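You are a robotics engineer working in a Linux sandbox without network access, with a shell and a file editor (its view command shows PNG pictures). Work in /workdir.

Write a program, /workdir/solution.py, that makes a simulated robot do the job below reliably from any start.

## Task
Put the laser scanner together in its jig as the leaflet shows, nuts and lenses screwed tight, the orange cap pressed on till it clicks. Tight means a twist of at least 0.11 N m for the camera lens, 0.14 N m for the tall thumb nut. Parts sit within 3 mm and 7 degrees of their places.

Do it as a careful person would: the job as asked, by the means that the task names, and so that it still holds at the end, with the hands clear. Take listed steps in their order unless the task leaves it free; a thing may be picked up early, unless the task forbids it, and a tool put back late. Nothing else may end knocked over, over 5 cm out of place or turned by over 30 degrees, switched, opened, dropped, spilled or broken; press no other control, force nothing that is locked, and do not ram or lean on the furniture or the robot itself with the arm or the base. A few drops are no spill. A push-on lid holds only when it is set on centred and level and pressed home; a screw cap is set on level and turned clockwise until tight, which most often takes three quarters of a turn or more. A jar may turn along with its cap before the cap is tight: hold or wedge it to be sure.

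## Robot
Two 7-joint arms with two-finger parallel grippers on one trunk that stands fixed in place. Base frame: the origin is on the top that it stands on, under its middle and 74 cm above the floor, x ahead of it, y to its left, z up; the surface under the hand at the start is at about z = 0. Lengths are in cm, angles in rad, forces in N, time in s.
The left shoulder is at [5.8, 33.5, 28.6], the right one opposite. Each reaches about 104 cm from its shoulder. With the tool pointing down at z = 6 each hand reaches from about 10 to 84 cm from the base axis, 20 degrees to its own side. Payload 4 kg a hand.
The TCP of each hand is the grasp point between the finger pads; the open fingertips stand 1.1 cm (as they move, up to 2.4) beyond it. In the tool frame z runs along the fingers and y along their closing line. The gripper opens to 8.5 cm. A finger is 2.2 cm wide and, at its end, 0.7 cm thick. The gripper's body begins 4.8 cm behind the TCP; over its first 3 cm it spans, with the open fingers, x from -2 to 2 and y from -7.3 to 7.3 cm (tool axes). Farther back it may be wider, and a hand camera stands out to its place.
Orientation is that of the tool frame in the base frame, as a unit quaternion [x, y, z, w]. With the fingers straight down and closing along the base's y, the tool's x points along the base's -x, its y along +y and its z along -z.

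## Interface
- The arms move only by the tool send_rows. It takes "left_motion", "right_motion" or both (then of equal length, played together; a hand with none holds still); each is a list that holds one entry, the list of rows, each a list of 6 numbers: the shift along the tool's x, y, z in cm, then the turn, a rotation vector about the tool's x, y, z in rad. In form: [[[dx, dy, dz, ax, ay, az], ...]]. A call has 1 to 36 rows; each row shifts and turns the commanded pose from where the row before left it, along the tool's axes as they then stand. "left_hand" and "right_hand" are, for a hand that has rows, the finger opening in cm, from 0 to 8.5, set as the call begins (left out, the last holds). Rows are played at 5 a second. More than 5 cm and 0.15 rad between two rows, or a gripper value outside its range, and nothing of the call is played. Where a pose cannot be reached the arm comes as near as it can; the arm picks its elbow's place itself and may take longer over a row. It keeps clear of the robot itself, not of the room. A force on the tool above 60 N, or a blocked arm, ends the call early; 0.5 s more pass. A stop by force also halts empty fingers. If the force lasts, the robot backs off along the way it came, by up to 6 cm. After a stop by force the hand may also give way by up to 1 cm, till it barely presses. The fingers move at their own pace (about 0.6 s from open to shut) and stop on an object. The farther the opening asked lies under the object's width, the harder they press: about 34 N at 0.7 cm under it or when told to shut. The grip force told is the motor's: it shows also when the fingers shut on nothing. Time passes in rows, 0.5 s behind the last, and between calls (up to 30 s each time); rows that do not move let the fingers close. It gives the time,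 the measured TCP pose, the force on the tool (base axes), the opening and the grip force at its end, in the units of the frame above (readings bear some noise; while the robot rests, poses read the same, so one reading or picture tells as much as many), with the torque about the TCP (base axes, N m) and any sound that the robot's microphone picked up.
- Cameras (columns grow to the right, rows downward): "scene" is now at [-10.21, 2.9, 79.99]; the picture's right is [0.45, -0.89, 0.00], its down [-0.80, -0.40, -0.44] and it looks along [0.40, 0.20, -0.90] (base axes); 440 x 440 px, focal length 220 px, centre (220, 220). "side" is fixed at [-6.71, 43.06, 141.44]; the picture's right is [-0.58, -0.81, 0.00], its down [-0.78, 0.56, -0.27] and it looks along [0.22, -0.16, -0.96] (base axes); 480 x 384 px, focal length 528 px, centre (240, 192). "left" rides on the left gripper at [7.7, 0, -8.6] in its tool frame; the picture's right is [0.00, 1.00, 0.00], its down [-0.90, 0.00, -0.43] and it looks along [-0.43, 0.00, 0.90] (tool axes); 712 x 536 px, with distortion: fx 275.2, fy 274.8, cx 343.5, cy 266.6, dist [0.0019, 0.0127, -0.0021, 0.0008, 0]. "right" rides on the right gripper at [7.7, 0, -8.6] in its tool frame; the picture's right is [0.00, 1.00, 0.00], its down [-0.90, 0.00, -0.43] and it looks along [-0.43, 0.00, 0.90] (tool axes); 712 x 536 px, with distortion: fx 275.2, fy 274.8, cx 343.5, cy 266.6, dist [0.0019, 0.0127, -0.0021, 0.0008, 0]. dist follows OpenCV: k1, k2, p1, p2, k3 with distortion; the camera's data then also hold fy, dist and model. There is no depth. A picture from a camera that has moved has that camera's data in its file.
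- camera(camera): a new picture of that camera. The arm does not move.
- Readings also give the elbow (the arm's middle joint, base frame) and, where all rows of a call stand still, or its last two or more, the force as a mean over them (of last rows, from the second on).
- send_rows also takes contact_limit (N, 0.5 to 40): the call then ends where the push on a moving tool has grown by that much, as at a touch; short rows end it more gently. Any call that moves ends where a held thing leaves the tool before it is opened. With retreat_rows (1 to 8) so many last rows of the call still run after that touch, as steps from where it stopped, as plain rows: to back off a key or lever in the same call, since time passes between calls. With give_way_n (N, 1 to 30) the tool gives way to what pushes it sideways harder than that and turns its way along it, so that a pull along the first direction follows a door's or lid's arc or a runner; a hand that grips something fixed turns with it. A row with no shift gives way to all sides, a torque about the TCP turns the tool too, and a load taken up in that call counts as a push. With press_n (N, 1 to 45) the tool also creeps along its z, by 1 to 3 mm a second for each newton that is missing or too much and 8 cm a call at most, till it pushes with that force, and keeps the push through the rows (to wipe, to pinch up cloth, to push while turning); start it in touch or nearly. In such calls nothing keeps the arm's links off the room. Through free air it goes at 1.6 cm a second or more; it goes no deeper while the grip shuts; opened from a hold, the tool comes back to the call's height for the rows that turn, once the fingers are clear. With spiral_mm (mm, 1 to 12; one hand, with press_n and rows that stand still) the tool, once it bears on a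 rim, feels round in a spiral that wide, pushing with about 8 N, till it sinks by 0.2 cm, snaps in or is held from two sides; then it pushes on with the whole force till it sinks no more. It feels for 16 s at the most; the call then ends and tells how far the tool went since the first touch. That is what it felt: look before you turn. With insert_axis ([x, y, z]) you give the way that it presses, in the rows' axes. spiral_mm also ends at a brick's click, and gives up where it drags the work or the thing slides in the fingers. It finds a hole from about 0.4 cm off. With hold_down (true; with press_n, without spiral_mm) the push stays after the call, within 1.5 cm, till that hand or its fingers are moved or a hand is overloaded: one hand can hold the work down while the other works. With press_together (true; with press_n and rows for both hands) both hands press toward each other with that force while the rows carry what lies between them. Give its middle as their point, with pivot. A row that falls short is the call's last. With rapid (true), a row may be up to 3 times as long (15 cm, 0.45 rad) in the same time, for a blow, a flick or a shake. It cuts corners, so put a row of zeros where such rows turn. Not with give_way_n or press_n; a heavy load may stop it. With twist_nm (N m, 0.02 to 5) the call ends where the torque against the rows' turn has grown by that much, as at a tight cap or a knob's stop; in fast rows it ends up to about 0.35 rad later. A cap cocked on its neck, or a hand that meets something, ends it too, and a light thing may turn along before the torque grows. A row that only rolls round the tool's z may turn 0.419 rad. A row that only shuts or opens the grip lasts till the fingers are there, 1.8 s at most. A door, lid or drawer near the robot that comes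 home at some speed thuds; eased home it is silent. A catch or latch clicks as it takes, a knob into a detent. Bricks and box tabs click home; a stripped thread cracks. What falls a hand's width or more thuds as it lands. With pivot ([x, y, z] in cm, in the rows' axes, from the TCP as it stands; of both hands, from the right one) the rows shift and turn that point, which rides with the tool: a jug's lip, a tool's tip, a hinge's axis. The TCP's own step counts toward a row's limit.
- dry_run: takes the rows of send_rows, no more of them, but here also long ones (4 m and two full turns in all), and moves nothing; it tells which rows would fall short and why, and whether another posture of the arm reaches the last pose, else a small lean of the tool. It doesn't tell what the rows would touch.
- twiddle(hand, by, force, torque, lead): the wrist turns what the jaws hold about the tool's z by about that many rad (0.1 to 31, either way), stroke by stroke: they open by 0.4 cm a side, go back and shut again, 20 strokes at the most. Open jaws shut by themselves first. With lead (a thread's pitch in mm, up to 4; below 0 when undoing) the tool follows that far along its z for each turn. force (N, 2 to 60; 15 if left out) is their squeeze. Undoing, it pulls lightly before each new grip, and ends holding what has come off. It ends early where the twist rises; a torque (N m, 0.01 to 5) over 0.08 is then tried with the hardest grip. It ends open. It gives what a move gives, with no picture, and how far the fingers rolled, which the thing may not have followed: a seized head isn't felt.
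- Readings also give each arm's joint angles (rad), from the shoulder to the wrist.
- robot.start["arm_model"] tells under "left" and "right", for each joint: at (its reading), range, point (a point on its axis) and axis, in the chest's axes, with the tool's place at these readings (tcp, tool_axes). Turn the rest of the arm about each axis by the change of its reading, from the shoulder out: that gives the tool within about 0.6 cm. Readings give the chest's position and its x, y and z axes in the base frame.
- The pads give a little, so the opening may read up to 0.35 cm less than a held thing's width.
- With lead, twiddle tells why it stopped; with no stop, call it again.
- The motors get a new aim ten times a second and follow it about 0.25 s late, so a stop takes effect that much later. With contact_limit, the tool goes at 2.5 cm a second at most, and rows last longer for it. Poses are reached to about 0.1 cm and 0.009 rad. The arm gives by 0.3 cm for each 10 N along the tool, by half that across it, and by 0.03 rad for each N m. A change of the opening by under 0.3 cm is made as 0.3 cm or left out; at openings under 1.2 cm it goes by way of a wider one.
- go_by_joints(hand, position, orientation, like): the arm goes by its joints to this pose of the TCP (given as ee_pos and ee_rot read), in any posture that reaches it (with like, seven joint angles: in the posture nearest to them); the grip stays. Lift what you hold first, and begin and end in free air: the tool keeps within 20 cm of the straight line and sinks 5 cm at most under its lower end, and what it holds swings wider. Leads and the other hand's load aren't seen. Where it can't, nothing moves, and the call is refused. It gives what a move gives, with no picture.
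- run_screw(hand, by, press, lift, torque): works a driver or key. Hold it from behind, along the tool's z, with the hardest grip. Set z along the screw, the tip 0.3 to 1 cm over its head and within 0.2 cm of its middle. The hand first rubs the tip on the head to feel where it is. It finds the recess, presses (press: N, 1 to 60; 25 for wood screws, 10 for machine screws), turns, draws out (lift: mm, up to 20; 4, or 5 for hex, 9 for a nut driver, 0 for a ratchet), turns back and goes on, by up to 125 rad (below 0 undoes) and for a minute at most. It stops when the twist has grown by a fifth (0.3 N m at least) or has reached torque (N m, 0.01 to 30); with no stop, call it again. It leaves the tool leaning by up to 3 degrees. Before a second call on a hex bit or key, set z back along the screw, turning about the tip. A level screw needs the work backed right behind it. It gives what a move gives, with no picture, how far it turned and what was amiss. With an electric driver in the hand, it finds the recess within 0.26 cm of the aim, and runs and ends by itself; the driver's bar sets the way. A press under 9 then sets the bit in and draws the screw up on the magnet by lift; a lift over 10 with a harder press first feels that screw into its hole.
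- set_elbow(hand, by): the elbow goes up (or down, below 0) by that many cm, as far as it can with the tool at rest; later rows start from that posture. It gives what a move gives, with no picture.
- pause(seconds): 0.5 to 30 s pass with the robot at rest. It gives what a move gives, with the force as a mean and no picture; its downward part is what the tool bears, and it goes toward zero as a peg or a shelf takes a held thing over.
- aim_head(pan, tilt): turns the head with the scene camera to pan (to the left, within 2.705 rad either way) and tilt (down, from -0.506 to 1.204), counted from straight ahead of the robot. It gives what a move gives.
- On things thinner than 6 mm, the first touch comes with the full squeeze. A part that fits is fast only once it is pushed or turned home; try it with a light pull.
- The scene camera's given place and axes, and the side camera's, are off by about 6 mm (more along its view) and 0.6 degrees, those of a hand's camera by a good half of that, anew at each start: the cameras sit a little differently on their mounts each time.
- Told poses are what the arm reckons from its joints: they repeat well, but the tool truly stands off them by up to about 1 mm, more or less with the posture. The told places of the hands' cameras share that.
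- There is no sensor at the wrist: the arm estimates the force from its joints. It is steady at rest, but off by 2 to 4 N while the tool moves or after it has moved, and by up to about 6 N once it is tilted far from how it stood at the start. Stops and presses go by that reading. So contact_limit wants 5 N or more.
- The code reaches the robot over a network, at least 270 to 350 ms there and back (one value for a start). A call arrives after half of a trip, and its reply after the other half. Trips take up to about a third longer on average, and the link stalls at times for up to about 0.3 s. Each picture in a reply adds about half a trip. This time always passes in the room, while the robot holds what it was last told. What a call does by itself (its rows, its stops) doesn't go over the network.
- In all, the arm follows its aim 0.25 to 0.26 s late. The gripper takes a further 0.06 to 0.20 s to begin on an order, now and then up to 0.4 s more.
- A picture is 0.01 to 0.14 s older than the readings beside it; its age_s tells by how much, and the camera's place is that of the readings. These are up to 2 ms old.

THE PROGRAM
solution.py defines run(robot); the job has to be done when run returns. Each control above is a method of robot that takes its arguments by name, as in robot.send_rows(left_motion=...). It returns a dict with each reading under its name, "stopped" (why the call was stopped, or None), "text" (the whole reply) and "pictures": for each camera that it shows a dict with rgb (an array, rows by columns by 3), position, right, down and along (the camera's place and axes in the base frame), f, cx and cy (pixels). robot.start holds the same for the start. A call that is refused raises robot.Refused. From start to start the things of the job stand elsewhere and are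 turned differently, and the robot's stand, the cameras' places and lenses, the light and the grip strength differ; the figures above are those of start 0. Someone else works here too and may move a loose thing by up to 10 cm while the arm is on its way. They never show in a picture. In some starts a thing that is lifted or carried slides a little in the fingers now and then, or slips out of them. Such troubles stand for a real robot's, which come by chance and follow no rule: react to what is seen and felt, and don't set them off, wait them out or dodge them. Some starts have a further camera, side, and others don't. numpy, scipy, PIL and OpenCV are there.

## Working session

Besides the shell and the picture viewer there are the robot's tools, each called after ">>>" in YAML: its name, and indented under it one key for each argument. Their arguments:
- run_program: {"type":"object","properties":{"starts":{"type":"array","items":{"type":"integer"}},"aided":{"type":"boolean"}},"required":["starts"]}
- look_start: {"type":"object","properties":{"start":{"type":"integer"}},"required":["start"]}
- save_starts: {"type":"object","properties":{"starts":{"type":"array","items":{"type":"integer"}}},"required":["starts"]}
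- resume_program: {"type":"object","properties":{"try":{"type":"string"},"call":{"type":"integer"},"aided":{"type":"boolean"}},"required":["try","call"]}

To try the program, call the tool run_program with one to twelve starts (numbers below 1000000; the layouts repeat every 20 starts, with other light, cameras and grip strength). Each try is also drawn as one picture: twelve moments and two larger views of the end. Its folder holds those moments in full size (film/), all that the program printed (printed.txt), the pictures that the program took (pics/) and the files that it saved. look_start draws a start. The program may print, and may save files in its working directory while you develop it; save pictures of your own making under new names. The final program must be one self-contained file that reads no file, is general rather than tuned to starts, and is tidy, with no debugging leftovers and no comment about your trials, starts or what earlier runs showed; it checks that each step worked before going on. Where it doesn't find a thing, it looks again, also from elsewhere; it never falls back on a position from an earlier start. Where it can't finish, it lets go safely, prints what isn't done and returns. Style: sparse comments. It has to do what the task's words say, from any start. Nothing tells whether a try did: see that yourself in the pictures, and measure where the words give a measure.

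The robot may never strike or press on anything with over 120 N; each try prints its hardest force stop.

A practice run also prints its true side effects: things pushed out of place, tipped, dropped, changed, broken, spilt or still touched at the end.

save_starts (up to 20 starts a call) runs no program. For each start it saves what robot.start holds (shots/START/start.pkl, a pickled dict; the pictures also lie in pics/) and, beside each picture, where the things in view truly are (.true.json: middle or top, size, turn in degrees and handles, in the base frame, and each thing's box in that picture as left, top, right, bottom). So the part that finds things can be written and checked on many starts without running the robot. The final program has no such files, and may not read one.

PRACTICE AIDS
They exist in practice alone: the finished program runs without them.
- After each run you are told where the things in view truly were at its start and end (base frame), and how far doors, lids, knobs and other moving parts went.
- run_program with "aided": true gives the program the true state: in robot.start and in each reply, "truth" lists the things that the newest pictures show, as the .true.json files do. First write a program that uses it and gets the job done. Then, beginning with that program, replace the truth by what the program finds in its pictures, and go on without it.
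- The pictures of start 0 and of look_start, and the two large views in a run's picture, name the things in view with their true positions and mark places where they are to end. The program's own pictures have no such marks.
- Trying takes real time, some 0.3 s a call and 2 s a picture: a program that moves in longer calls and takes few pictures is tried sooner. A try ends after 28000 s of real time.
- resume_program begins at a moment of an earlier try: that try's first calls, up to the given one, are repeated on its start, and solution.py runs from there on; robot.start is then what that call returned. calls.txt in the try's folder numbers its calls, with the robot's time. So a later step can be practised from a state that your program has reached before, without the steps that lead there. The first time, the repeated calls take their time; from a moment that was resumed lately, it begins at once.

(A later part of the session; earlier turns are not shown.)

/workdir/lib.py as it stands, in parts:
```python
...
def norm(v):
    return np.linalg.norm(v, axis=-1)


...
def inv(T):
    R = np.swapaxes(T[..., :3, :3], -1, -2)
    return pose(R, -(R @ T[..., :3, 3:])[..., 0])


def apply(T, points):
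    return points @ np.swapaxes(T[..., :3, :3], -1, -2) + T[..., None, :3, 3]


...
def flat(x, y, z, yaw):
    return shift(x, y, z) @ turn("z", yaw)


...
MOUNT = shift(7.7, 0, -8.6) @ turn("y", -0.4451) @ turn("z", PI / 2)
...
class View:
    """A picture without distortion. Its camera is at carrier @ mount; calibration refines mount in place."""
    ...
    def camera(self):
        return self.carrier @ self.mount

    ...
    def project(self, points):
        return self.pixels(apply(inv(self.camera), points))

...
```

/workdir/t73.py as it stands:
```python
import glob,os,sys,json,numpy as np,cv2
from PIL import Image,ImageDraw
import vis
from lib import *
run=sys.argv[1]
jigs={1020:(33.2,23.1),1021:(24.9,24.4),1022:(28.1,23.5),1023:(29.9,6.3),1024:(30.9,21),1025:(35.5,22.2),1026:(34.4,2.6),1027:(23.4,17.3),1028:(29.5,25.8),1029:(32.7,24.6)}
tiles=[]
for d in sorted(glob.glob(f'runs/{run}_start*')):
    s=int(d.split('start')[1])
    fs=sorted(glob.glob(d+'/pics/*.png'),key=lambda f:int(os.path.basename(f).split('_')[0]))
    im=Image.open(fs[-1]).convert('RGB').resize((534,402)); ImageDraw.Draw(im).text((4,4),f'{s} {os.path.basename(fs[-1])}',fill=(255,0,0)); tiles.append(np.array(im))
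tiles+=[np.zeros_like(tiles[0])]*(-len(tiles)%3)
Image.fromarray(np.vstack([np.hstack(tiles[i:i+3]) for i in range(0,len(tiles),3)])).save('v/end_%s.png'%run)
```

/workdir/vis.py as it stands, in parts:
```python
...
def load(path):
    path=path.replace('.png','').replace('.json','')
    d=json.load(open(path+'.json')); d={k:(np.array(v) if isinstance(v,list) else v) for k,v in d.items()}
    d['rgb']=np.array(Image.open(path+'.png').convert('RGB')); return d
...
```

View /workdir/v/end_025.png

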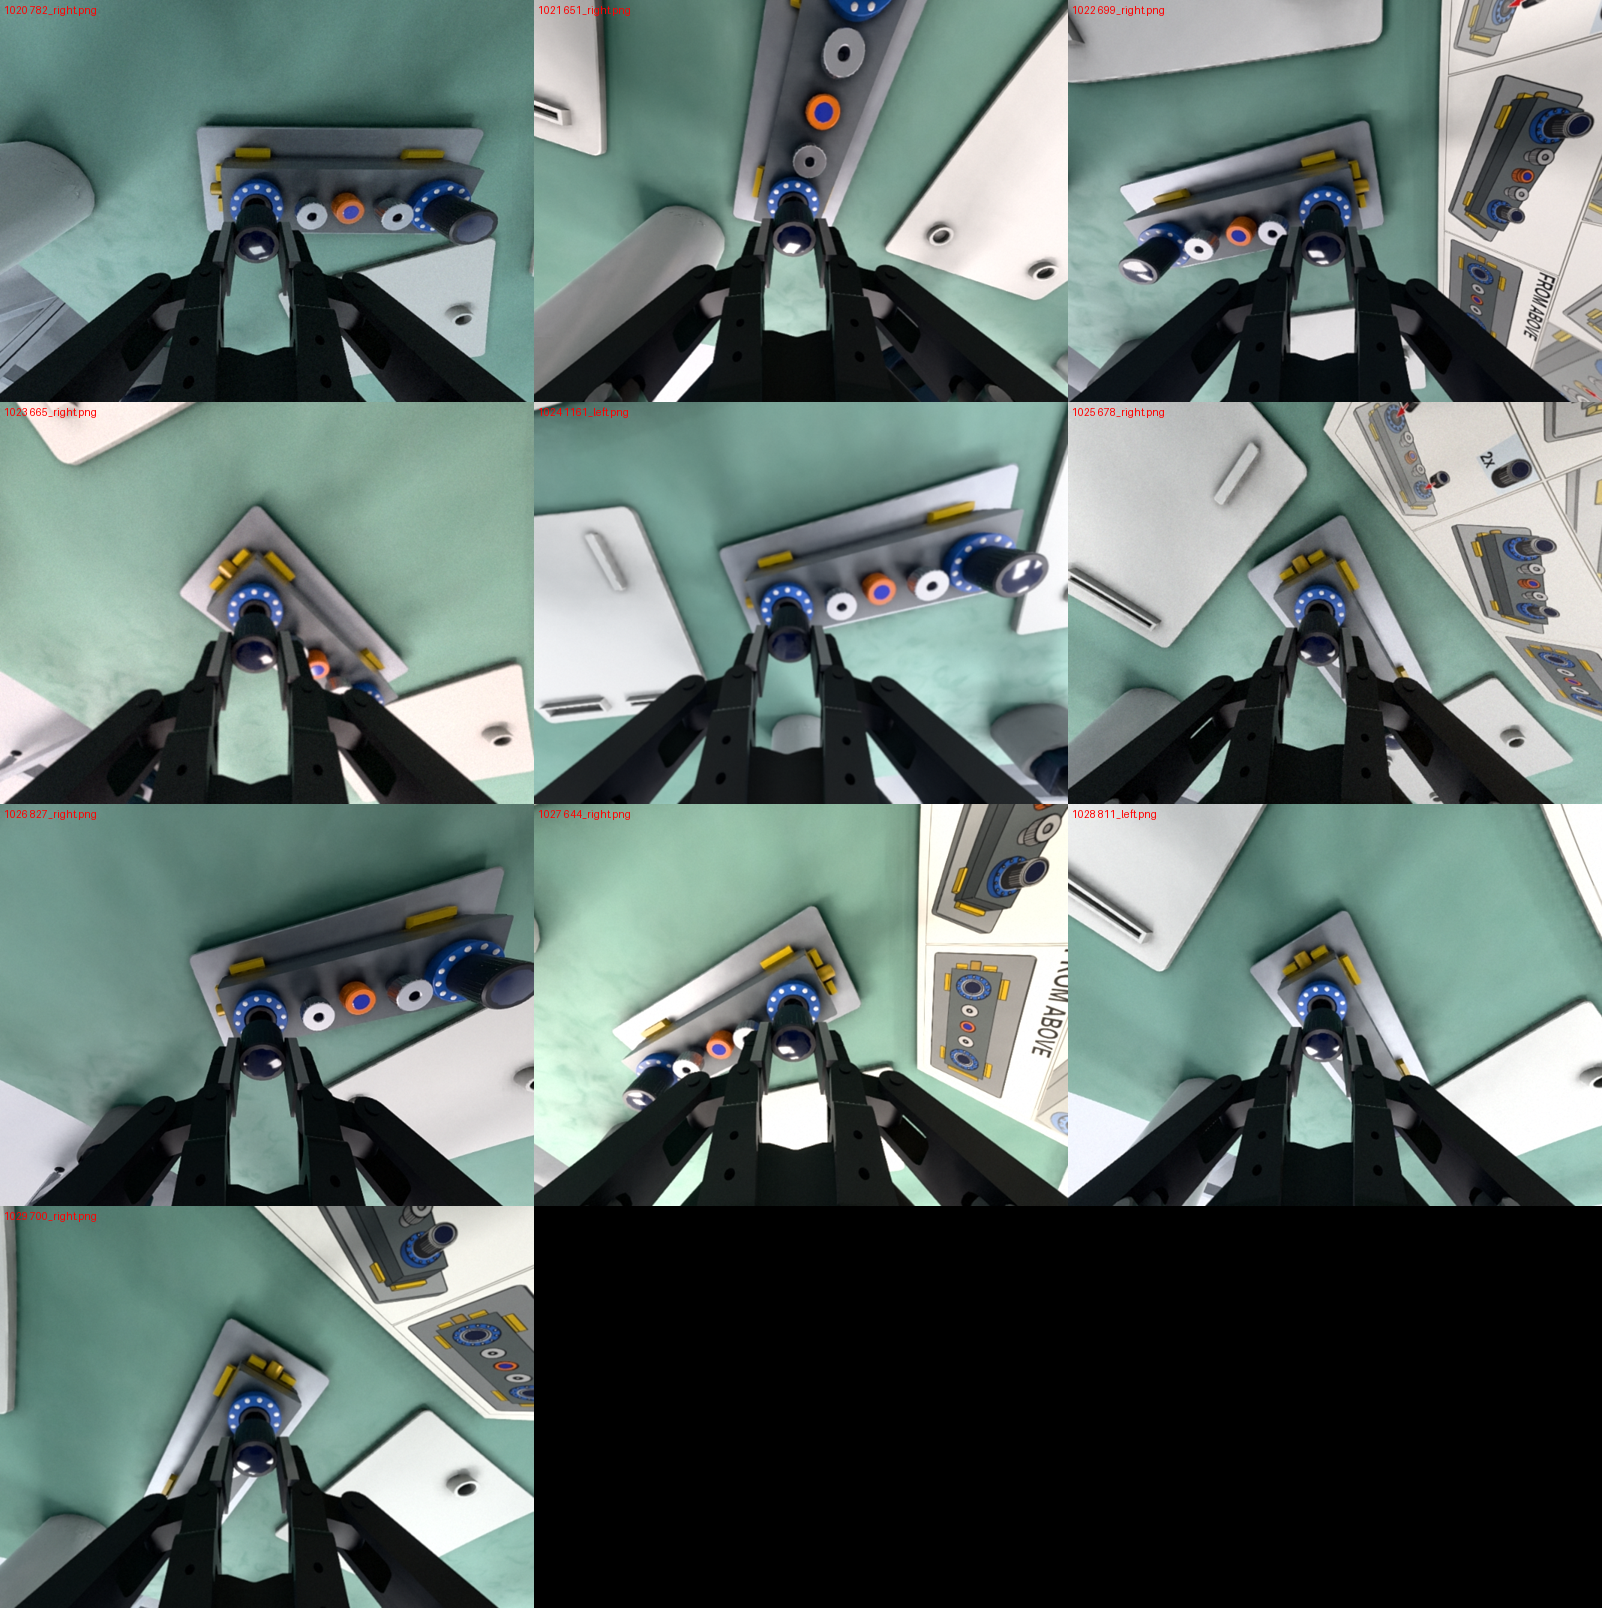

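```bash
cd /workdir && cat > t74.py <<'E'
import glob,os,sys,json,numpy as np,cv2
from PIL import Image,ImageDraw
import vis
from lib import *
run=sys.argv[1]; jigs=eval(sys.argv[2])
def tile(f,v,J,label):
    x,y,yaw=J; T=flat(x,y,0,np.radians(yaw)); 
    u,w=np.meshgrid(np.linspace(-13,13,520),np.linspace(5.5,-5.5,220))
    P=apply(T,np.stack([u,w,0*u+label[1]],-1).reshape(-1,3)); px=v.project(P).reshape(220,520,2).astype(np.float32)
    im=Image.fromarray(cv2.remap(np.array(Image.open(f).convert('RGB')),px[...,0],px[...,1],cv2.INTER_CUBIC))
    ImageDraw.Draw(im).text((4,4),f'{label[0]} {os.path.basename(f)}',fill=(255,0,0)); return np.array(im)
A,B=[],[]
for d in sorted(glob.glob(f'runs/{run}_start*')):
    s=int(d.split('start')[1]); J=jigs[s]; c=np.array([*J[:2],4.0])
    fs=sorted(glob.glob(d+'/pics/*.png'),key=lambda f:int(os.path.basename(f).split('_')[0]))
    rev=[]
    for f in fs[4:]:
        if 'scene' in f or 'side' in f: continue
        v=View(vis.load(f),MOUNT); L=apply(inv(v.camera),c[None])[0]
        if 16.5<v.camera[2,3]<32 and norm(v.camera[:2,3]-c[:2])<22 and v.carrier[2,3]>12.6 and L[2]>0:
            px=v.project(c[None])[0]
            if 60<px[0]<650 and 40<px[1]<330:
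                im=np.array(Image.open(f).convert('RGB')).astype(int); i,j=int(px[1]),int(px[0]); p=im[max(i-45,0):i+45,max(j-45,0):j+45]
                red=((p[...,0]>2.2*p[...,1])&(p[...,0]>70)&(p[...,1]<1.5*p[...,2]+6)).sum(); rev.append((f,v,red))
    a=[r for r in rev if r[2]>60]
    print(s,[os.path.basename(r[0]).split('_')[0]+('*' if r[2]>60 else '') for r in rev][-24:])
    A.append((s,J,a)); B.append((s,J,rev))
import pickle; pickle.dump([(s,[(r[0],r[2]) for r in rev]) for s,J,rev in B],open('cache/rev.pkl','wb'))
def sheet(name,tiles):
    tiles+=[np.zeros_like(tiles[0])]*(-len(tiles)%3)
    Image.fromarray(np.vstack([np.hstack(tiles[i:i+3]) for i in range(0,len(tiles),3)])).save(name)
def best(rs,J):
    T=flat(*J[:2],4,np.radians(J[2])); P=apply(T,np.array([[x,y,0] for x in(-9,-4,0,4,9) for y in(-2.5,2.5)]))
    return max(rs,key=lambda r:sum(0<p[0]<712 and 0<p[1]<270 for p in r[1].project(P))-0.02*norm(r[1].camera[:2,3]-T[:2,3]))
sheet(f'v/open_{run}.png',[tile(*best(a[-3:],J)[:2],J,(s,3.5)) for s,J,a in A if a])
sheet(f'v/rings_{run}.png',[tile(*best(a[-3:],J)[:2],J,(s,5.8)) for s,J,a in B])
E
python t74.py 025 "{1020:(33.2,23.1,-22),1021:(24.9,24.4,6),1022:(28.1,23.5,-178),1023:(29.9,6.3,-75),1024:(30.9,21,-90),1025:(35.5,22.2,-105),1026:(34.4,2.6,-24),1027:(23.4,17.3,-166),1028:(29.5,25.8,-109),1029:(32.7,24.6,-173)}" | cut -c1-220
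```

```text
1020 ['021', '024', '039', '042', '045', '053', '056', '059', '099', '102', '289*', '291*', '322*', '324*', '391*', '393*', '435', '437', '642', '644', '646', '688', '690']
1021 ['023', '025', '040', '043', '046', '054', '057', '060', '099', '101', '139', '141', '218', '258*', '260*', '293*', '296*', '336*', '380', '382', '512', '514', '554', '559']
1022 ['020', '022', '040', '043', '046', '057', '060', '063', '066', '102', '105', '111', '219', '221', '313*', '315*', '400*', '402*', '438', '440', '602', '604']
1023 ['020', '033', '036', '039', '042', '045', '052', '055', '058', '098', '101', '231*', '233*', '268*', '270*', '315*', '317*', '358', '360', '489', '491', '493', '531', '533']
1024 ['102', '104', '141', '189', '200', '202', '210', '347', '349', '452*', '454*', '640*', '642*', '680', '682', '749', '751', '914', '916', '954', '956', '958', '967', '969']
1025 ['037', '040', '043', '046', '054', '057', '060', '099', '101', '109', '230*', '233*', '270*', '272*', '297*', '299*', '301*', '390', '392', '513', '515', '552', '554', '556']
1026 ['034', '037', '040', '043', '046', '053', '056', '059', '097', '099', '124', '126', '313*', '315*', '352*', '355*', '443', '445', '617', '619', '656', '658']
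1027 ['041', '044', '047', '057', '060', '063', '104', '107', '144', '146', '188', '190', '229*', '231*', '291*', '333*', '335*', '378', '380', '499', '501', '504', '546', '548']
1028 ['019', '021', '039', '042', '045', '055', '058', '061', '105', '209', '211', '249*', '251*', '287*', '289*', '464', '638', '640', '677', '679', '681']
1029 ['021', '024', '039', '042', '045', '053', '056', '059', '097', '099', '219*', '221*', '261*', '263*', '300*', '341', '343', '534', '536', '539', '569']
```

View /workdir/v/open_025.png

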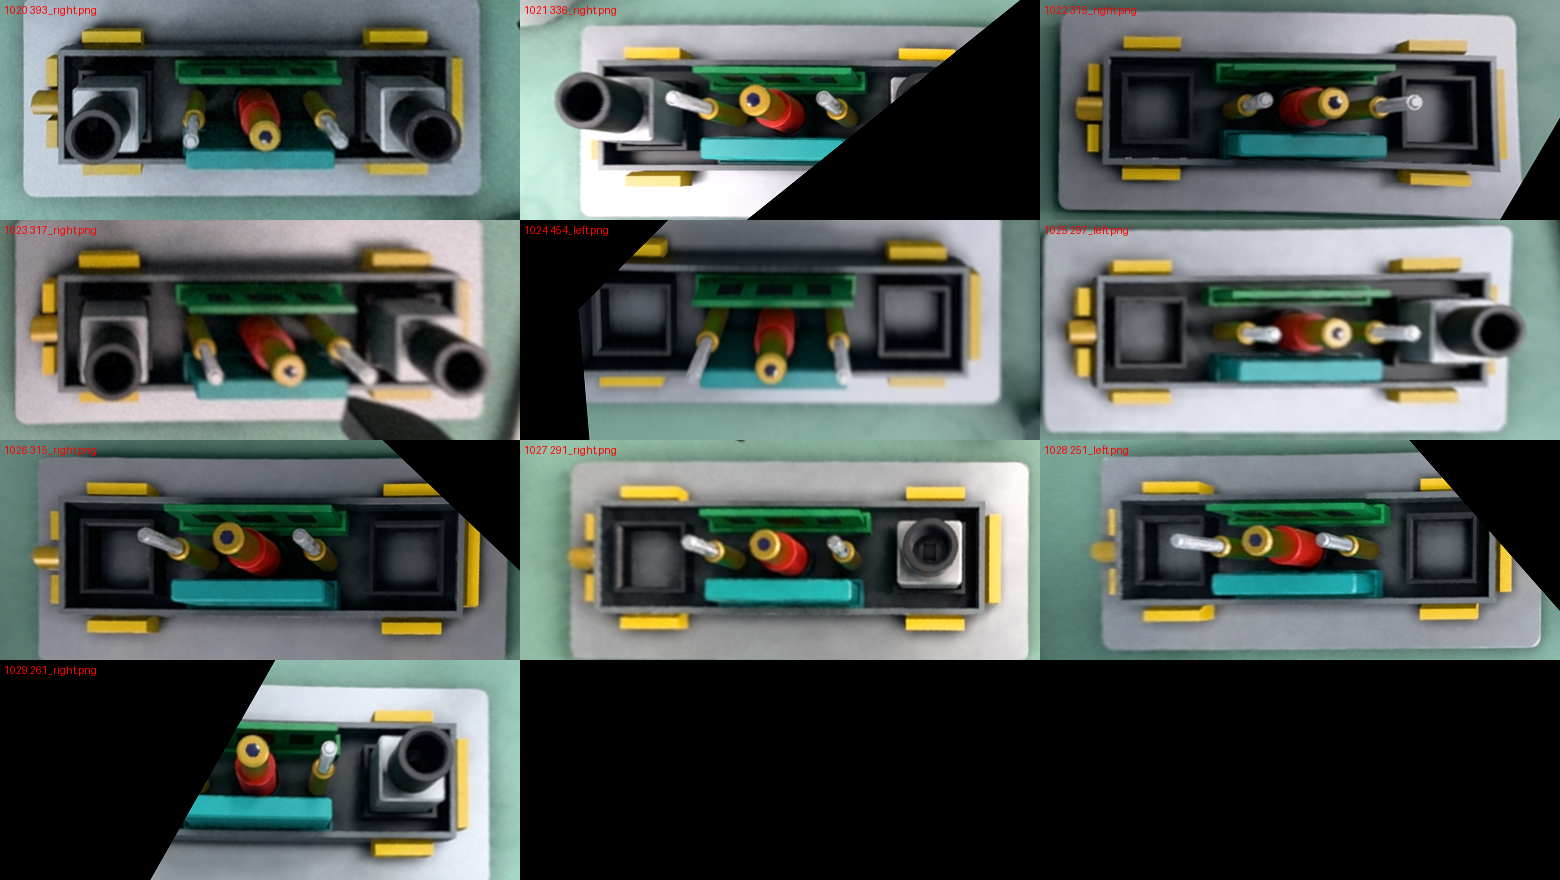

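View /workdir/v/rings_025.png

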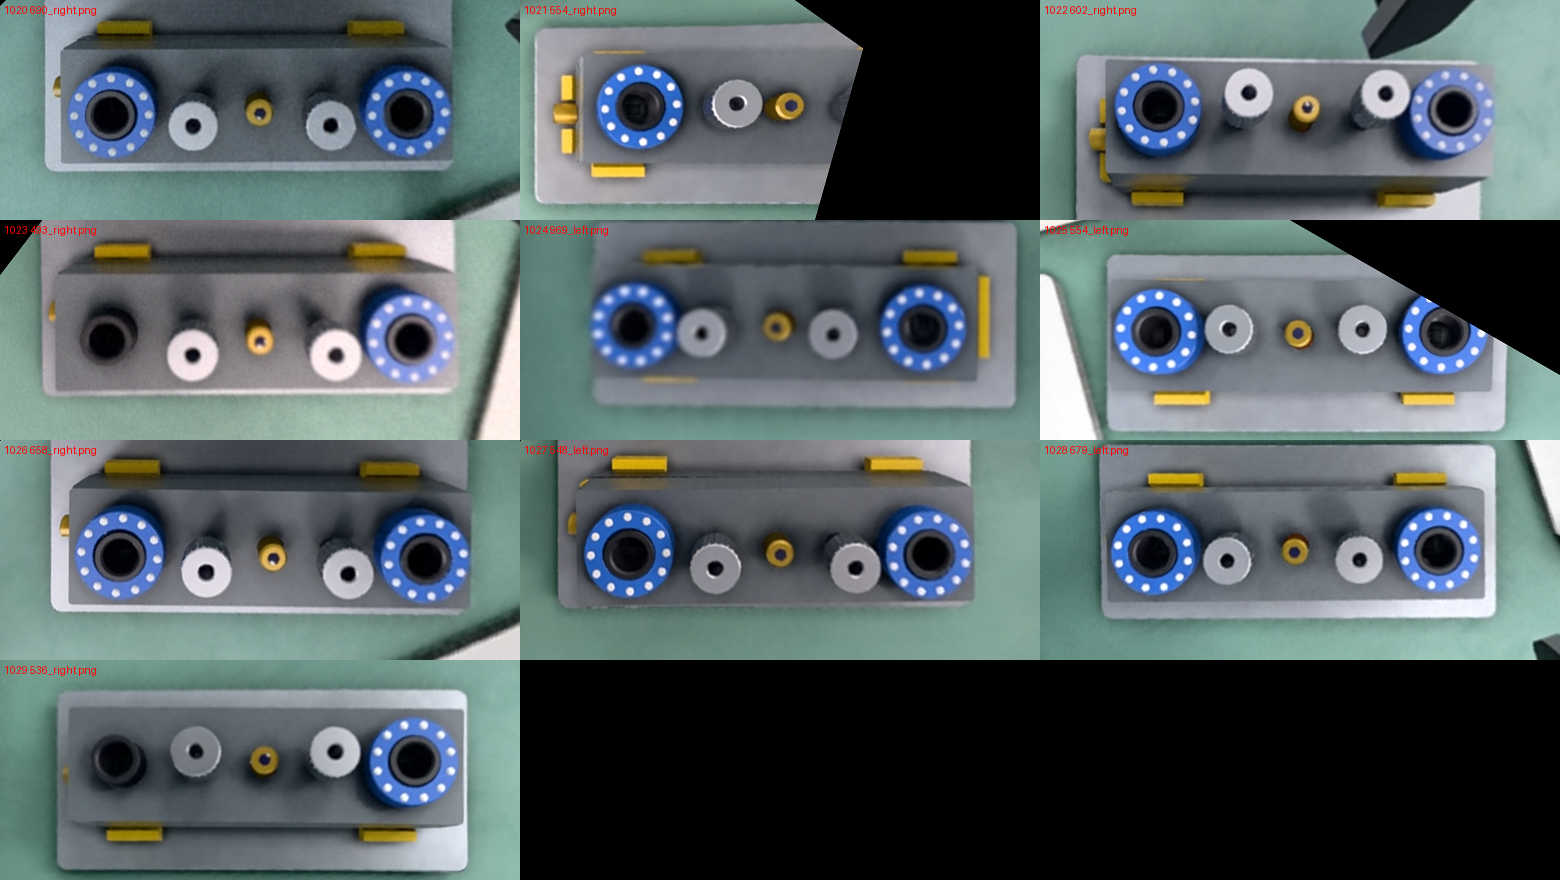

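```bash
cd /workdir
sed -n 1,159p src/d_parts.py
```

```text
# ---------------------------------------------------------------- the things

BOTH = (1, -1)
PLATE = 1.38
CAMERA_X, STUD_X, CARD_Y, BATTERY_Y = 7.2, 3.1, 1.84, -1.88

# Red and blue less green in percent, the slant of their scatter, its length and width; log brightness, its scatter.
COLOURS = {
    "mat": (-8.9, -2.0, 0.34, 0.8, 0.3, 6.18, 0.2), "dim mat": (-12.5, -2.8, 0.25, 3.0, 0.7, 5.5, 0.45),
    "white": (-0.9, 0.4, 0.11, 0.5, 0.3, 6.47, 0.24),
    "grey": (-1.5, 2.0, 2.81, 0.6, 0.5, 6.28, 0.2), "steel": (-1.8, 1.4, 0.28, 1.6, 0.6, 6.2, 0.33),
    "case": (-2.4, 1.9, 2.73, 0.9, 0.5, 5.93, 0.34), "shade": (-3.9, 3.4, 2.97, 2.6, 1.9, 5.07, 0.51),
    "black": (-2.1, 2.4, 0.15, 2.5, 1.4, 5.3, 0.45), "hole": (-3.4, 1.9, 0.14, 2.6, 2.2, 4.3, 0.42),
    "navy": (-3.4, 12.3, 1.82, 5.5, 0.8, 5.48, 0.31), "yellow": (6.1, -23.6, 1.76, 6.3, 0.8, 6.21, 0.25),
    "card": (-19.9, -10.6, 0.53, 9.2, 1.4, 5.24, 0.5), "green": (-29.9, -17.4, 0.54, 8.8, 1.2, 5.5, 0.44),
    "teal": (-23.4, 1.4, 3.13, 6.4, 0.7, 5.85, 0.42), "brass": (4.8, -18.2, 1.72, 7.9, 3.5, 5.74, 0.43),
    "orange": (20.3, -12.2, 2.33, 8.0, 1.8, 5.98, 0.3), "violet": (0.0, 29.5, 2.0, 8.5, 2.3, 5.93, 0.2),
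    "red": (35.2, -1.1, 3.09, 11.0, 0.9, 5.68, 0.25), "blue": (-9.4, 18.2, 2.13, 6.4, 1.1, 5.99, 0.36)}
# The same on upright faces, which take their light from the mat.
TINTED = {"steel": (-8.1, -0.45, 0.22, 3.2, 0.5, 5.8, 0.2), "black": (-7.3, 3.5, 0.6, 6.7, 1.9, 4.6, 0.36),
          "navy": (-21.0, 6.3, 1.7, 4.0, 3.2, 5.0, 0.25), "violet": (-5.3, 25.0, 2.3, 10.7, 2.9, 5.4, 0.25)}
MAT_RGB = np.array([125, 170, 160])

SHAPES = {
    "jig": Shape(2.4, [
        box("grey", 25, 11, 0, PLATE, corner=0.6), box("yellow", 0.73, 4.6, PLATE, 2.37, 10.49),
        *[box("yellow", 0.73, 1.4, PLATE, 2.37, -10.49, 1.6 * b) for b in BOTH],
        *[box("yellow", 3, 0.75, PLATE, 2.37, 7.5 * a, 3.375 * b) for a in BOTH for b in BOTH]], 0.3),
    "optics board": Shape(2.0, [
        box("white", 24, 26, 0, 0.8, corner=0.6), rod("white", 2.76, 0.8, 2.0, 0, 9, 0.4),
        *[rod("white", 2.55, 0.8, 1.46, 7.5 * a, -8.5, 0.4) for a in BOTH]], 0.35),
    "casing board": Shape(1.6, [
        box("white", 24, 26, 0, 0.8, corner=0.6), box("white", 8, 2, 0.8, 1.6, -6, -10, 0.4),
        box("white", 8.6, 1.3, 0.8, 1.6, 5.5, -10, 0.4), *[box("white", 0.8, 5.4, 0.8, 1.6, x, 8.4) for x in (-7, 8)]], 0.35),
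    "shell": Shape(5.0, [
        box("case", 20, 5.8, 0, 1.33, wall=0.3), box("shade", 19.8, 5.6, 0.03, 0.3), box("brass", 1.4, 1.1, 0.3, 1.0, -10.7),
        rod("shade", 2.4, 0.3, 1.3, wall=0.26), box("green", 8.35, 1.03, 0.3, 1.18, 0, CARD_Y, 0.28),
        box("teal", 7.58, 1.6, 0.3, 1.11, 0, BATTERY_Y, 0.27),
        *[box("shade", 3.72, 3.72, 0.3, 1.25, CAMERA_X * a, 0, 0.3) for a in BOTH],
        *[rod("brass", 1.0, 0.3, 2.88, STUD_X * a) for a in BOTH], *[rod("steel", 0.6, 2.88, 5.0, STUD_X * a) for a in BOTH]]),
    "cover": Shape(2.2, [
        box("case", 20, 5.8, 0, 2.2), spot("hole", 1.25, 2.2),
        *[spot("hole", size, 2.2, x * a) for size, x in ((2.36, CAMERA_X), (0.6, STUD_X)) for a in BOTH]]),
    "card": Shape(2.5, [box("card", 7.6, 0.3, 0, 2.5),
                        *[box("black", size, 0.32, 1.2, 2.05, x) for size, x in ((1.15, -2.2), (1.75, 0), (1.15, 2.2))]], 0.2),
    "battery": Shape(2.5, [box("teal", 7, 1, 0, 2.5)], 0.2),
    "laser": Shape(4.2, [rod("red", 1.8, 0, 2.55), rod("brass", 1.22, 2.55, 4.2)], 0.17),
    "camera": Shape(4.2, [box("steel", 3, 3, 0, 2.55), rod("black", 2.3, 2.55, 4.2, wall=0.33)], 0.17),
    "nut": Shape(2.3, [rod("steel", 1.3, 0, 1.15), rod("steel", 2.2, 1.15, 2.3), spot("black", 0.6, 0), spot("black", 0.6, 2.3)], 0.15),
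    "ring": Shape(0.9, [rod("blue", 4.2, 0, 0.9, wall=0.86)], 0.17),
    "cap": Shape(1.4, [rod("orange", 2.1, 0, 1.4), spot("violet", 1.12, 1.4)], 0.15),
    "lens": Shape(3.3, [rod("steel", 1.5, 0, 0.82), rod("black", 2.8, 0.82, 3.3), spot("navy", 2.05, 3.3)], 0.17),
}

PADS = Shape(0, [box("grey", 0.012, 0.55, -2.58, 0.81, 1.1, 4.675 * b) for b in BOTH], 0.3)
NOTCH = np.array([(-10.49, y, z) for y in (-0.5, -0.25, 0, 0.25, 0.5) for z in (0.7, 1.0)])
HOLDERS = {"card": shift(5.5, -10, 1.25), "battery": shift(-6, -10, 1.25)}
EYES = sphere(120)
FACES = np.array([np.eye(4), turn("x", PI), *[turn("x", PI / 2) @ turn("z", k * PI / 2) for k in range(4)]])


def draw(weights, n):
    """Evenly spread picks in proportion to the weights."""
    total = np.cumsum(weights)
    return np.searchsorted(total, (np.arange(n) + 0.5) / n * total[-1])


class Kind:
    """A shape with its turns that look alike (spin 0: round) and the odds of resting on each face."""

    def __init__(self, name, spin, faces=(1, 0, 0, 0, 0, 0), leans=0.6):
        self.name, self.spin, self.faces, self.leans = name, spin, np.array(faces) / sum(faces), leans
        self.shape = shape = SHAPES[name]
        self.alikes = turn("z", np.linspace(0, 2 * PI, spin or 1, endpoint=False))
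        if name == "battery":
            self.alikes = np.r_[self.alikes, self.alikes @ FACES[1]]
        self.skin = skin = shape.surface(0.15)
        self.hull = skin[draw(skin[:, 6] * (1 + 3 * (skin[:, 5] < 0)), int(100 + 30 * shape.radius)), :3]
        self.paint = colour = np.array([list(COLOURS).index(c) for c in shape.colours])[skin[:, 7].astype(int)]
        area = skin[:, 6] * ((skin[:, 5] > -1) | (self.faces[0] < 1))
        chosen = draw(area / np.sqrt(np.bincount(colour, area)[colour]), 360)
        points, self.colour, normals = skin[chosen, :3], colour[chosen], skin[chosen, 3:6]
        if not leans:
            halo = column(outline(*shape.high[:2] + 0.8, 0, 0.7)[0], shape.low[2])
            points, normals = np.r_[points, halo], np.r_[normals, np.tile(UP, (len(halo), 1))]
            self.colour = np.r_[self.colour, np.zeros(len(halo), int)]
        self.points = np.float32(points)
        self.weights = np.float32([~shape.blocks(points + 0.02 * normals, eye) * np.maximum(normals @ eye, 0) for eye in EYES])
        self.weights /= self.weights.sum(1)[EYES[:, 2] > 0].mean()

    def gap(self, A, B):
        """Distance and angle between poses, where turns that look alike count for nothing."""
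        if not self.spin:
            return gap(A, B)[0], np.arccos(np.clip(np.sum(A[..., :3, 2] * B[..., :3, 2], -1), -1, 1))
        return gap(A, B)[0], np.min([gap(A, B @ S)[1] for S in self.alikes], 0)

    def odds(self, T):
        """A discount on lying upside down, for kinds that hardly ever do."""
        return 0.7 if T[2, 2] < -0.7 and not self.faces[1] and len(self.alikes) <= max(self.spin, 1) else 1.0

    def levelled(self, T):
        """Poses turned the short way onto their nearest face."""
        R = T[:, :3, :3]
        up = R[:, 2]
        face = np.eye(3)[np.abs(up).argmax(1)] * np.sign(up)
        if not self.spin:
            face = np.where(np.abs(up[:, 2:]) > 0.7, UP * np.sign(up), unit(up * [1, 1, 0]))
        axis = np.cross(face, up)
        return pose(R @ rotation(unit(axis) * np.arcsin(np.minimum(norm(axis), 1))[:, None]), T[:, :3, 3])

    def orientations(self, n):
        lean = RNG.uniform(0, self.leans, n) * (RNG.random(n) < 0.4)
        yaws = turn("z", RNG.uniform(0, 2 * PI, (2, n)))
        return yaws[0] @ turn("x", lean) @ yaws[1] @ FACES[RNG.choice(6, n, p=self.faces)]


TUMBLES = (10, 3, 2, 2, 2, 2)
KINDS = {kind.name: kind for kind in [
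    Kind("jig", 1, leans=0), Kind("optics board", 1, leans=0), Kind("casing board", 1, leans=0),
    Kind("shell", 1, leans=0.5), Kind("cover", 2, leans=0.3), Kind("card", 2, (3, 0, 1, 0, 1, 0)),
    Kind("battery", 2, (4, 0, 4, 1, 0, 0)), Kind("laser", 0, TUMBLES), Kind("ring", 0), Kind("cap", 0, TUMBLES),
    Kind("lens", 0, TUMBLES), Kind("camera", 4, TUMBLES), Kind("nut", 0, TUMBLES)]}


class Thing:
    def __init__(self, kind, T, merit=1.0):
        self.kind, self.T, self.merit = kind, T, merit

    @property
    def place(self):
        return self.T[:3, 3]


class Relief:
    """The heights of things over the table."""
    CELL, CORNER, SIZE = 0.2, np.array([-15.0, -90.0]), (520, 1000)

    def __init__(self, things):
        self.heights = np.zeros(self.SIZE, np.float32)
        for thing in things:
            points = apply(thing.T, thing.kind.skin[:, :3])
            np.maximum.at(self.heights.reshape(-1), self.cells(points), np.float32(points[:, 2]))
        self.grown = {}

    def cells(self, points):
        i, j = (np.clip((points[..., k] - self.CORNER[k]) / self.CELL, 0, self.SIZE[k] - 1).astype(int) for k in (0, 1))
        return i * self.SIZE[1] + j

    def over(self, points, margin):
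        """The heights of points over the things, widened by the margin (below 0: narrowed)."""
        if margin not in self.grown:
            disc = cv2.getStructuringElement(cv2.MORPH_ELLIPSE, (2 * round(abs(margin) / self.CELL) + 1,) * 2)
            self.grown[margin] = (cv2.dilate if margin > 0 else cv2.erode)(self.heights, disc)
        return points[..., 2] - self.grown[margin].take(self.cells(points))

    def rested(self, kind, T, margin=-0.4):
        return raised(T, -self.over(spread(T, kind.hull), margin).min(-1))
```

```bash
cd /workdir && sed -n 150,419p src/e_vision.py
```

```text
    def moved(self, seen, points=None):
        """How many pixels the edges lie across from where they were matched."""
        uv = self.view.pixels(apply(seen, self.points if points is None else points))
        return np.sum((uv - self.uv) * self.normal, -1)

    def targets(self, now, tolerance):
        """For each edge point the likeliest step, and its weight."""
        sigma = np.maximum(tolerance * self.scale, 0.7)[:, None]
        weights = self.strengths * np.exp(-0.5 * ((self.offsets - now[:, None]) / sigma) ** 2)
        best = np.arange(len(now)), weights.argmax(1)
        return self.offsets[best], weights[best] * self.length


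def solve_edges(matches, seen, sigma, spent, reach):
    """The parameters x at which the poses seen(x), one for each match, put the edges on their steps.

    spent + x is held near zero, with the standard deviations sigma.
    """
    x = np.zeros(len(sigma))
    probes = np.r_[[x], 1e-3 * np.eye(len(x))]
    for tolerance in np.geomspace(reach / 1.5, 0.03, 6):
        H, g = np.diag(sigma ** -2.0), -(spent + x) * sigma ** -2.0
        for match, T in zip(matches, seen(x + probes)):
            now = match.moved(T)
            target, weight = match.targets(now[0], tolerance)
            J = (now[1:] - now[0]) * 1e3
            H, g = H + J * weight @ J.T, g + J * weight @ (target - now[0])
        x = x + np.linalg.solve(H, g)
    return x


# ---------------------------------------------------------------- finding things

class Evidence:
    """How much more each pixel of a view looks like a kind's colours than like what is known to be there."""

    def __init__(self, view, kind, known, allowed, contest):
        self.view, self.kind, self.allowed = view, kind, allowed
        explained = contest * view.explained([thing for thing in known if not thing.kind.name.endswith("board")])
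        colours, self.layer = np.unique(kind.colour, return_inverse=True)
        mat = ODDS[:2].max(0)
        odds = [2 * mat if c == 0 else np.maximum(3 * ODDS[c], -2 * np.exp(mat)) if kind.name.endswith("board") else ODDS[c]
                for c in colours]
        self.maps = np.int8([np.tanh((row.take(view.codes) - explained) / 2 + 0.15) * 120 for row in odds]) | 1
        self.maps *= (view.clear > 0) & ((explained == 0) | bool(kind.leans))
        K = np.r_[np.c_[np.diag(view.f), view.centre + 0.5], [UP]]
        self.matrix = np.float32(K @ inv(view.camera)[:3])

    def score(self, T, every=1, bare=True):
        """For each pose the evidence under its bare points, and the share of it that is in sight."""
        T = np.float32(T)
        eye = (np.float32(self.view.camera[:3, 3]) - T[:, :3, 3])[:, None] @ T[:, :3, :3]
        weights = self.kind.weights[(eye[:, 0] @ np.float32(EYES.T)).argmax(1), ::every]
        x, y, z = np.moveaxis(spread(self.matrix @ T, self.kind.points[::every]), -1, 0)
        _, rows, columns = self.maps.shape
        z = np.maximum(z, 0.01)
        u, v = np.clip(x / z, 0, columns - 1).astype(np.int32), np.clip(y / z, 0, rows - 1).astype(np.int32)
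        values = self.maps.take((np.int32(self.layer[::every] * rows) + v) * columns + u) * bare
        return np.array([np.sum(weights * values, 1) * every / 120, np.sum(weights * (values != 0), 1) / (weights.sum(1) + 1e-6)])

    def guesses(self, n, relief):
        """Poses at rest that put some point of the kind on some pixel of that point's colour."""
        kind = self.kind
        likely = np.maximum(self.maps[:, ::2, ::2] / np.float32(120), 0) ** 3
        likely[0] *= kind.colour.min() > 0
        eye, rays = self.view.camera[:3, 3], self.view.rays(2.0 * np.transpose(grid(*map(np.arange, likely.shape[1:])))[:, ::-1])
        ground = eye + rays * (eye[2] - 2) / np.maximum(-rays[:, 2:], 0.01)
        likely *= self.allowed(ground).reshape(likely.shape[1:])
        likely /= np.sqrt(likely.sum((1, 2), keepdims=True) + 20)
        layer, pixel = np.divmod(draw(likely.ravel() + 1e-9, n), len(rays))
        T, rays = kind.orientations(n), rays[pixel]
        odds = kind.weights[((-rays[:, None] @ T[:, :3, :3])[:, 0] @ EYES.T).argmax(1)] + 1e-6
        point = kind.points[(odds * (self.layer == layer[:, None]) * RNG.random(odds.shape)).argmax(1)]
        offset = (T[:, :3, :3] @ point[..., None])[..., 0]
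        T[:, 2, 3] = kind.shape.height / 2 + 0.4
        for _ in range(2):
            reach = (T[:, 2, 3] + offset[:, 2] - eye[2]) / np.minimum(rays[:, 2], -0.1)
            T[:, :2, 3] = (eye + reach[:, None] * rays - offset)[:, :2]
            T = relief.rested(kind, T)
        return T


def distinct(kind, T, scores, places, turns):
    """The best poses at so many places, with up to so many different turns at each."""
    kept, order = [], np.argsort(-scores)
    while len(order) and places:
        here = norm(T[order, :3, 3] - T[order[0], :3, 3]) < 1.2 + kind.shape.radius / 3
        local, order, places = order[here], order[~here], places - 1
        for _ in range(turns):
            if len(local):
                kept.append(local[0])
                local = local[kind.gap(T[local], T[local[0]])[1] > 0.4]
    return T[kept]


FREE, LEVEL = np.array([0.4, 0.4, 0.4, 0.3, 0.3, 0.3]), np.array([0.5, 0.5, 0.005, 1e-4, 1e-4, 0.3])


def refine(things, views, others=(), sigma=FREE, reaches=(0.35, 0.18, 0.08), axes=np.eye(3)):
    """Fit things as one body to the edges in the views, with sigma along the axes.

    Returns the motion that does it, and the lengths of their edges borne out and in sight.
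    """
    frame, motion, spent, pairs = pose(axes, things[0].place), np.eye(4), np.zeros(6), []
    for thing in things:
        hull = apply(thing.T, thing.kind.hull)
        near = [other for other in [*things, *others] if other is not thing
                and other.kind.shape.distance(apply(inv(other.T), hull[::4])).min() < 3]
        pairs += [(view, thing, near) for view in views if view.shows(view.project(hull)).any()]

    def after(step):
        return frame @ nudge(np.eye(4), spent + step) @ inv(frame)

    for reach in reaches:
        matches = [EdgeMatch(view, thing.kind.shape, motion @ thing.T, reach,
                             [(other.kind.shape, motion @ other.T if other in things else other.T) for other in near])
                   for view, thing, near in pairs]
        bodies = [(inv(view.camera), thing.T) for view, thing, _ in pairs]
        step = solve_edges(matches, lambda x: [A @ M @ T for M in [after(x)] for A, T in bodies], sigma, spent, reach)
        motion, spent = after(step), spent + step
    support = [(match.targets(match.moved(A @ motion @ T), 0.03)[1].sum(), match.length.sum())
               for match, (A, T) in zip(matches, bodies)]
    return motion, np.sum(support + [(0, 5)], 0)


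def pad_offset(view):
    """The shift of the camera that puts the light sides of the open pads where the picture has them."""
    shifts = np.transpose(grid(np.arange(-1, 1, 0.06), np.arange(-1, 1, 0.06), np.arange(-1.3, 1.3, 0.1)))
    y, z = grid(np.ravel([[4.33 * b, 4.47 * b, 4.88 * b, 5.02 * b] for b in BOTH]), [-2.7, -2.46, -1.6, -0.8, 0])
    uv = view.pixels(apply(inv(view.mount), np.c_[1.1 + 0 * y, y, z] - shifts[:, None]))
    light = np.log(9 + lookup(np.float32(view.rgb[..., 1]), uv[..., 0], uv[..., 1])).reshape(-1, 2, 4, 5)
    inside = light[:, :, 1:3, 1:]
    steps = [inside[:, :, 0] - light[:, :, 0, 1:], inside[:, :, 1] - light[:, :, 3, 1:], inside[..., 0] - light[:, :, 1:3, 0]]
    return shifts[sum(np.minimum(step.mean(-1), 0.5 + step.mean(-1) / 5).min(1) for step in steps).argmax()]


def calibrate(jig, views, mounts):
    """Fit the jig and the hand cameras' mounts together, to the jig's edges and those of the open pads."""
    sigma = np.array([0.5, 0.5, 0.05] + [0.3, 0.3, 0.4, 0.006, 0.006, 0.006] * len(mounts))
    columns, spent = {id(mount): slice(3 + 6 * i, 9 + 6 * i) for i, mount in enumerate(mounts)}, 0 * sigma
    for mount in mounts:
        offsets = [pad_offset(view) for view in views if view.mount is mount][:3]
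        spent[columns[id(mount)]][:3] = offset = np.median(offsets or [np.zeros(3)], 0)
        mount[:3, 3] += offset
    unmasked = list(map(copy.copy, views))
    for view in unmasked:
        view.clear = np.ones_like(view.clear)

    def seen(x):
        T = jig.T @ flat(x[:, 0], x[:, 1], 0, x[:, 2])
        tools = [inv(nudge(view.mount, x[:, columns[id(view.mount)]])) for view in views]
        return [tool @ inv(view.carrier) @ T for tool, view in zip(tools, views)] + tools

    for reach in (0.8, 0.5, 0.3, 0.12, 0.08):
        matches = [EdgeMatch(view, jig.kind.shape, jig.T, reach) for view in views]
        matches += [EdgeMatch(view, PADS, view.carrier, 0.03) for view in unmasked]
        step = solve_edges(matches, seen, sigma, spent, reach)
        jig.T, spent = jig.T @ flat(step[0], step[1], 0, step[2]), spent + step
        for mount in mounts:
            mount[:] = nudge(mount, step[columns[id(mount)]])


class Judge:
    """Rates poses of a kind by the colours and edges in some views.

    What is known lays claim to the pixels, with the weight contest. A thing sought in allowed places has to rest on it.
    """

    def __init__(self, kind, views, known=(), contest=1.0, allowed=None):
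        self.kind, self.views, self.known = kind, views, known
        self.allowed = allowed or (lambda places: places[:, 2] < np.inf)
        self.relief = Relief(known if kind.leans and allowed else [])
        self.evidence = [Evidence(view, kind, known, self.allowed, contest) for view in views]
        self.leeway = 1.6 * (kind.leans and not any("board" in thing.kind.name for thing in known)) if allowed else np.inf

    def score(self, T, every=1):
        bare = self.relief.over(spread(T, self.kind.points[::every]), 0.2) > -0.1
        total, sight = sum(evidence.score(T, every, bare) for evidence in self.evidence)
        hull = spread(T, self.kind.hull)
        amiss = np.maximum(-self.relief.over(hull, -0.4).min(-1), self.relief.over(hull, 0.2).min(-1) - self.leeway)
        return total / (sight + 1) - 0.4 * np.maximum(amiss - 0.2, 0) - 10 * ~self.allowed(T[:, :3, 3])

    def fit(self, T, *how):
        """The thing at the best pose near T, with its merit."""
        motion, (borne, length) = refine([Thing(self.kind, T)], self.views, self.known, *how)
        T = motion @ T
        colour = max(self.score(T[None])[0], 0)
        return Thing(self.kind, T, colour ** 0.4 * borne / length * (length / 100) ** 0.15 * self.kind.odds(T))


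def climb(judge, T, reaches, places, turns):
    """Shake poses about, keeping those whose colours fit best."""
    kind, scores = judge.kind, judge.score(T, 4)
    levers = np.array([norm(np.delete(kind.hull, k, 1)).max() for k in range(3)])
    for stage, reach in enumerate(reaches):
        T = distinct(kind, T, scores, places * max(4 - stage // 2, 1), turns + 3)
        steps = RNG.normal(size=(min(1800 // len(T), 50), len(T), 6)) * reach * np.r_[1, 1, 0.4, 1 / levers]
        steps *= (RNG.random(steps.shape) < 0.6) * [1, 1, 1, kind.leans > 0, kind.leans > 0, 1]
        steps[0] = 0
        steps[..., 3:] = (T[:, :3, :3] @ steps[..., 3:, None])[..., 0]
        tries = nudge(np.tile(T, (len(steps), 1, 1)), steps.reshape(-1, 6))
        tries[len(T)::5] = judge.relief.rested(kind, kind.levelled(tries[len(T)::5]))
        scores = judge.score(tries, 3 if reach > 0.16 else 1).reshape(len(steps), -1)
        T, scores = tries[scores.argmax(0) * len(T) + np.arange(len(T))], scores.max(0)
    good = scores > 0.2 * max(scores.max(), 0)
    return list(distinct(kind, T[good], scores[good], places, turns))


def settle(judge, start):
    """Fits near a pose: a free one, and one that rests on a face."""
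    kind, found = judge.kind, []
    if kind.leans:
        found.append(judge.fit(start))
        start = found[0].T
        if np.ptp(judge.relief.over(apply(start, kind.hull) * [1, 1, 0], 0.2)) < 0.1 and not judge.leeway:
            found[0].merit *= 0.85
    level = min((judge.relief.rested(kind, kind.levelled(start[None]), margin)[0] for margin in (-0.4, 0)),
                key=lambda T: gap(T, start)[0])
    if gap(level, start)[1] < 0.4 and not judge.leeway:
        found.append(judge.fit(level, LEVEL, (0.35, 0.18, 0.08) if kind.leans else (1.2, 0.5, 0.15)))
        found[-1].merit *= 1.08
    return found


def search(judge, places, hints):
    """Look for a kind by its colours, then by its edges. Returns candidates with their merits."""
    kind, turns = judge.kind, 4 if judge.kind.leans else 1
    T = np.concatenate([e.guesses((2000 + 1000 * places) // len(judge.views), judge.relief) for e in judge.evidence])
    starts = climb(judge, T, np.geomspace(0.3 + kind.shape.radius / 6, 0.08, 12), places, turns)
    if not kind.leans:
        starts = [T @ turn("z", k * PI / 2) for T in starts for k in range(4)]
    if kind.spin == 4:
        starts += [T @ turn("z", PI / 4) for T in starts[::turns]]
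    found = [thing for T in starts + [T for T in hints if judge.allowed(T[None, :3, 3])[0]] for thing in settle(judge, T)]
    for _ in range(2) if found and kind.leans and kind.shape.radius > 5 else ():
        best = max(found, key=lambda thing: thing.merit).T
        for T in climb(judge, best @ turn("z", [0, PI]), np.geomspace(0.7, 0.08, 8), 1, 2):
            found += settle(judge, T)
    if found and kind.faces[1]:
        best = max(found, key=lambda thing: thing.merit)
        for T in judge.relief.rested(kind, shift(*best.place) @ np.r_[turn("z", np.arange(10) * PI / 5) @ FACES[2], FACES[:2]]):
            found.append(judge.fit(judge.fit(T, LEVEL, (0.7, 0.35)).T, LEVEL))
    return found


def separation(a, b, scale=1.0):
    """The least distance between two things; below 0 they run into each other."""
    return min(p.kind.shape.distance(apply(inv(p.T) @ q.T, scale * q.kind.hull)).min() for p, q in ((a, b), (b, a)))


def overlap(a, b):
    return separation(a, b, 0.9) < -0.1


def find(names, views, known, allowed, hints=(), least=0.2, contest=1.0):
    """Find the named things, letting them vie for the places."""
    hints = [*hints, *[Thing(KINDS[name], board.T @ T) for board in known if board.kind.name == "casing board"
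                       for name, T in HOLDERS.items()]]
    candidates = []
    for kind in map(KINDS.get, dict.fromkeys(names if views else ())):
        starts = [hint.T for hint in hints if hint.kind is kind]
        candidates += search(Judge(kind, views, known, contest, allowed), names.count(kind.name) + 3, starts)
    found, names = [], list(names)
    for thing in sorted(candidates, key=lambda thing: -thing.merit):
        rivals = found + [twin for twin in known if twin.kind is thing.kind]
        if thing.merit > least and thing.kind.name in names and not any(
                overlap(thing, other) or norm(thing.place - other.place) < 1.8 for other in rivals):
            found.append(thing)
            names.remove(thing.kind.name)
    return found
```

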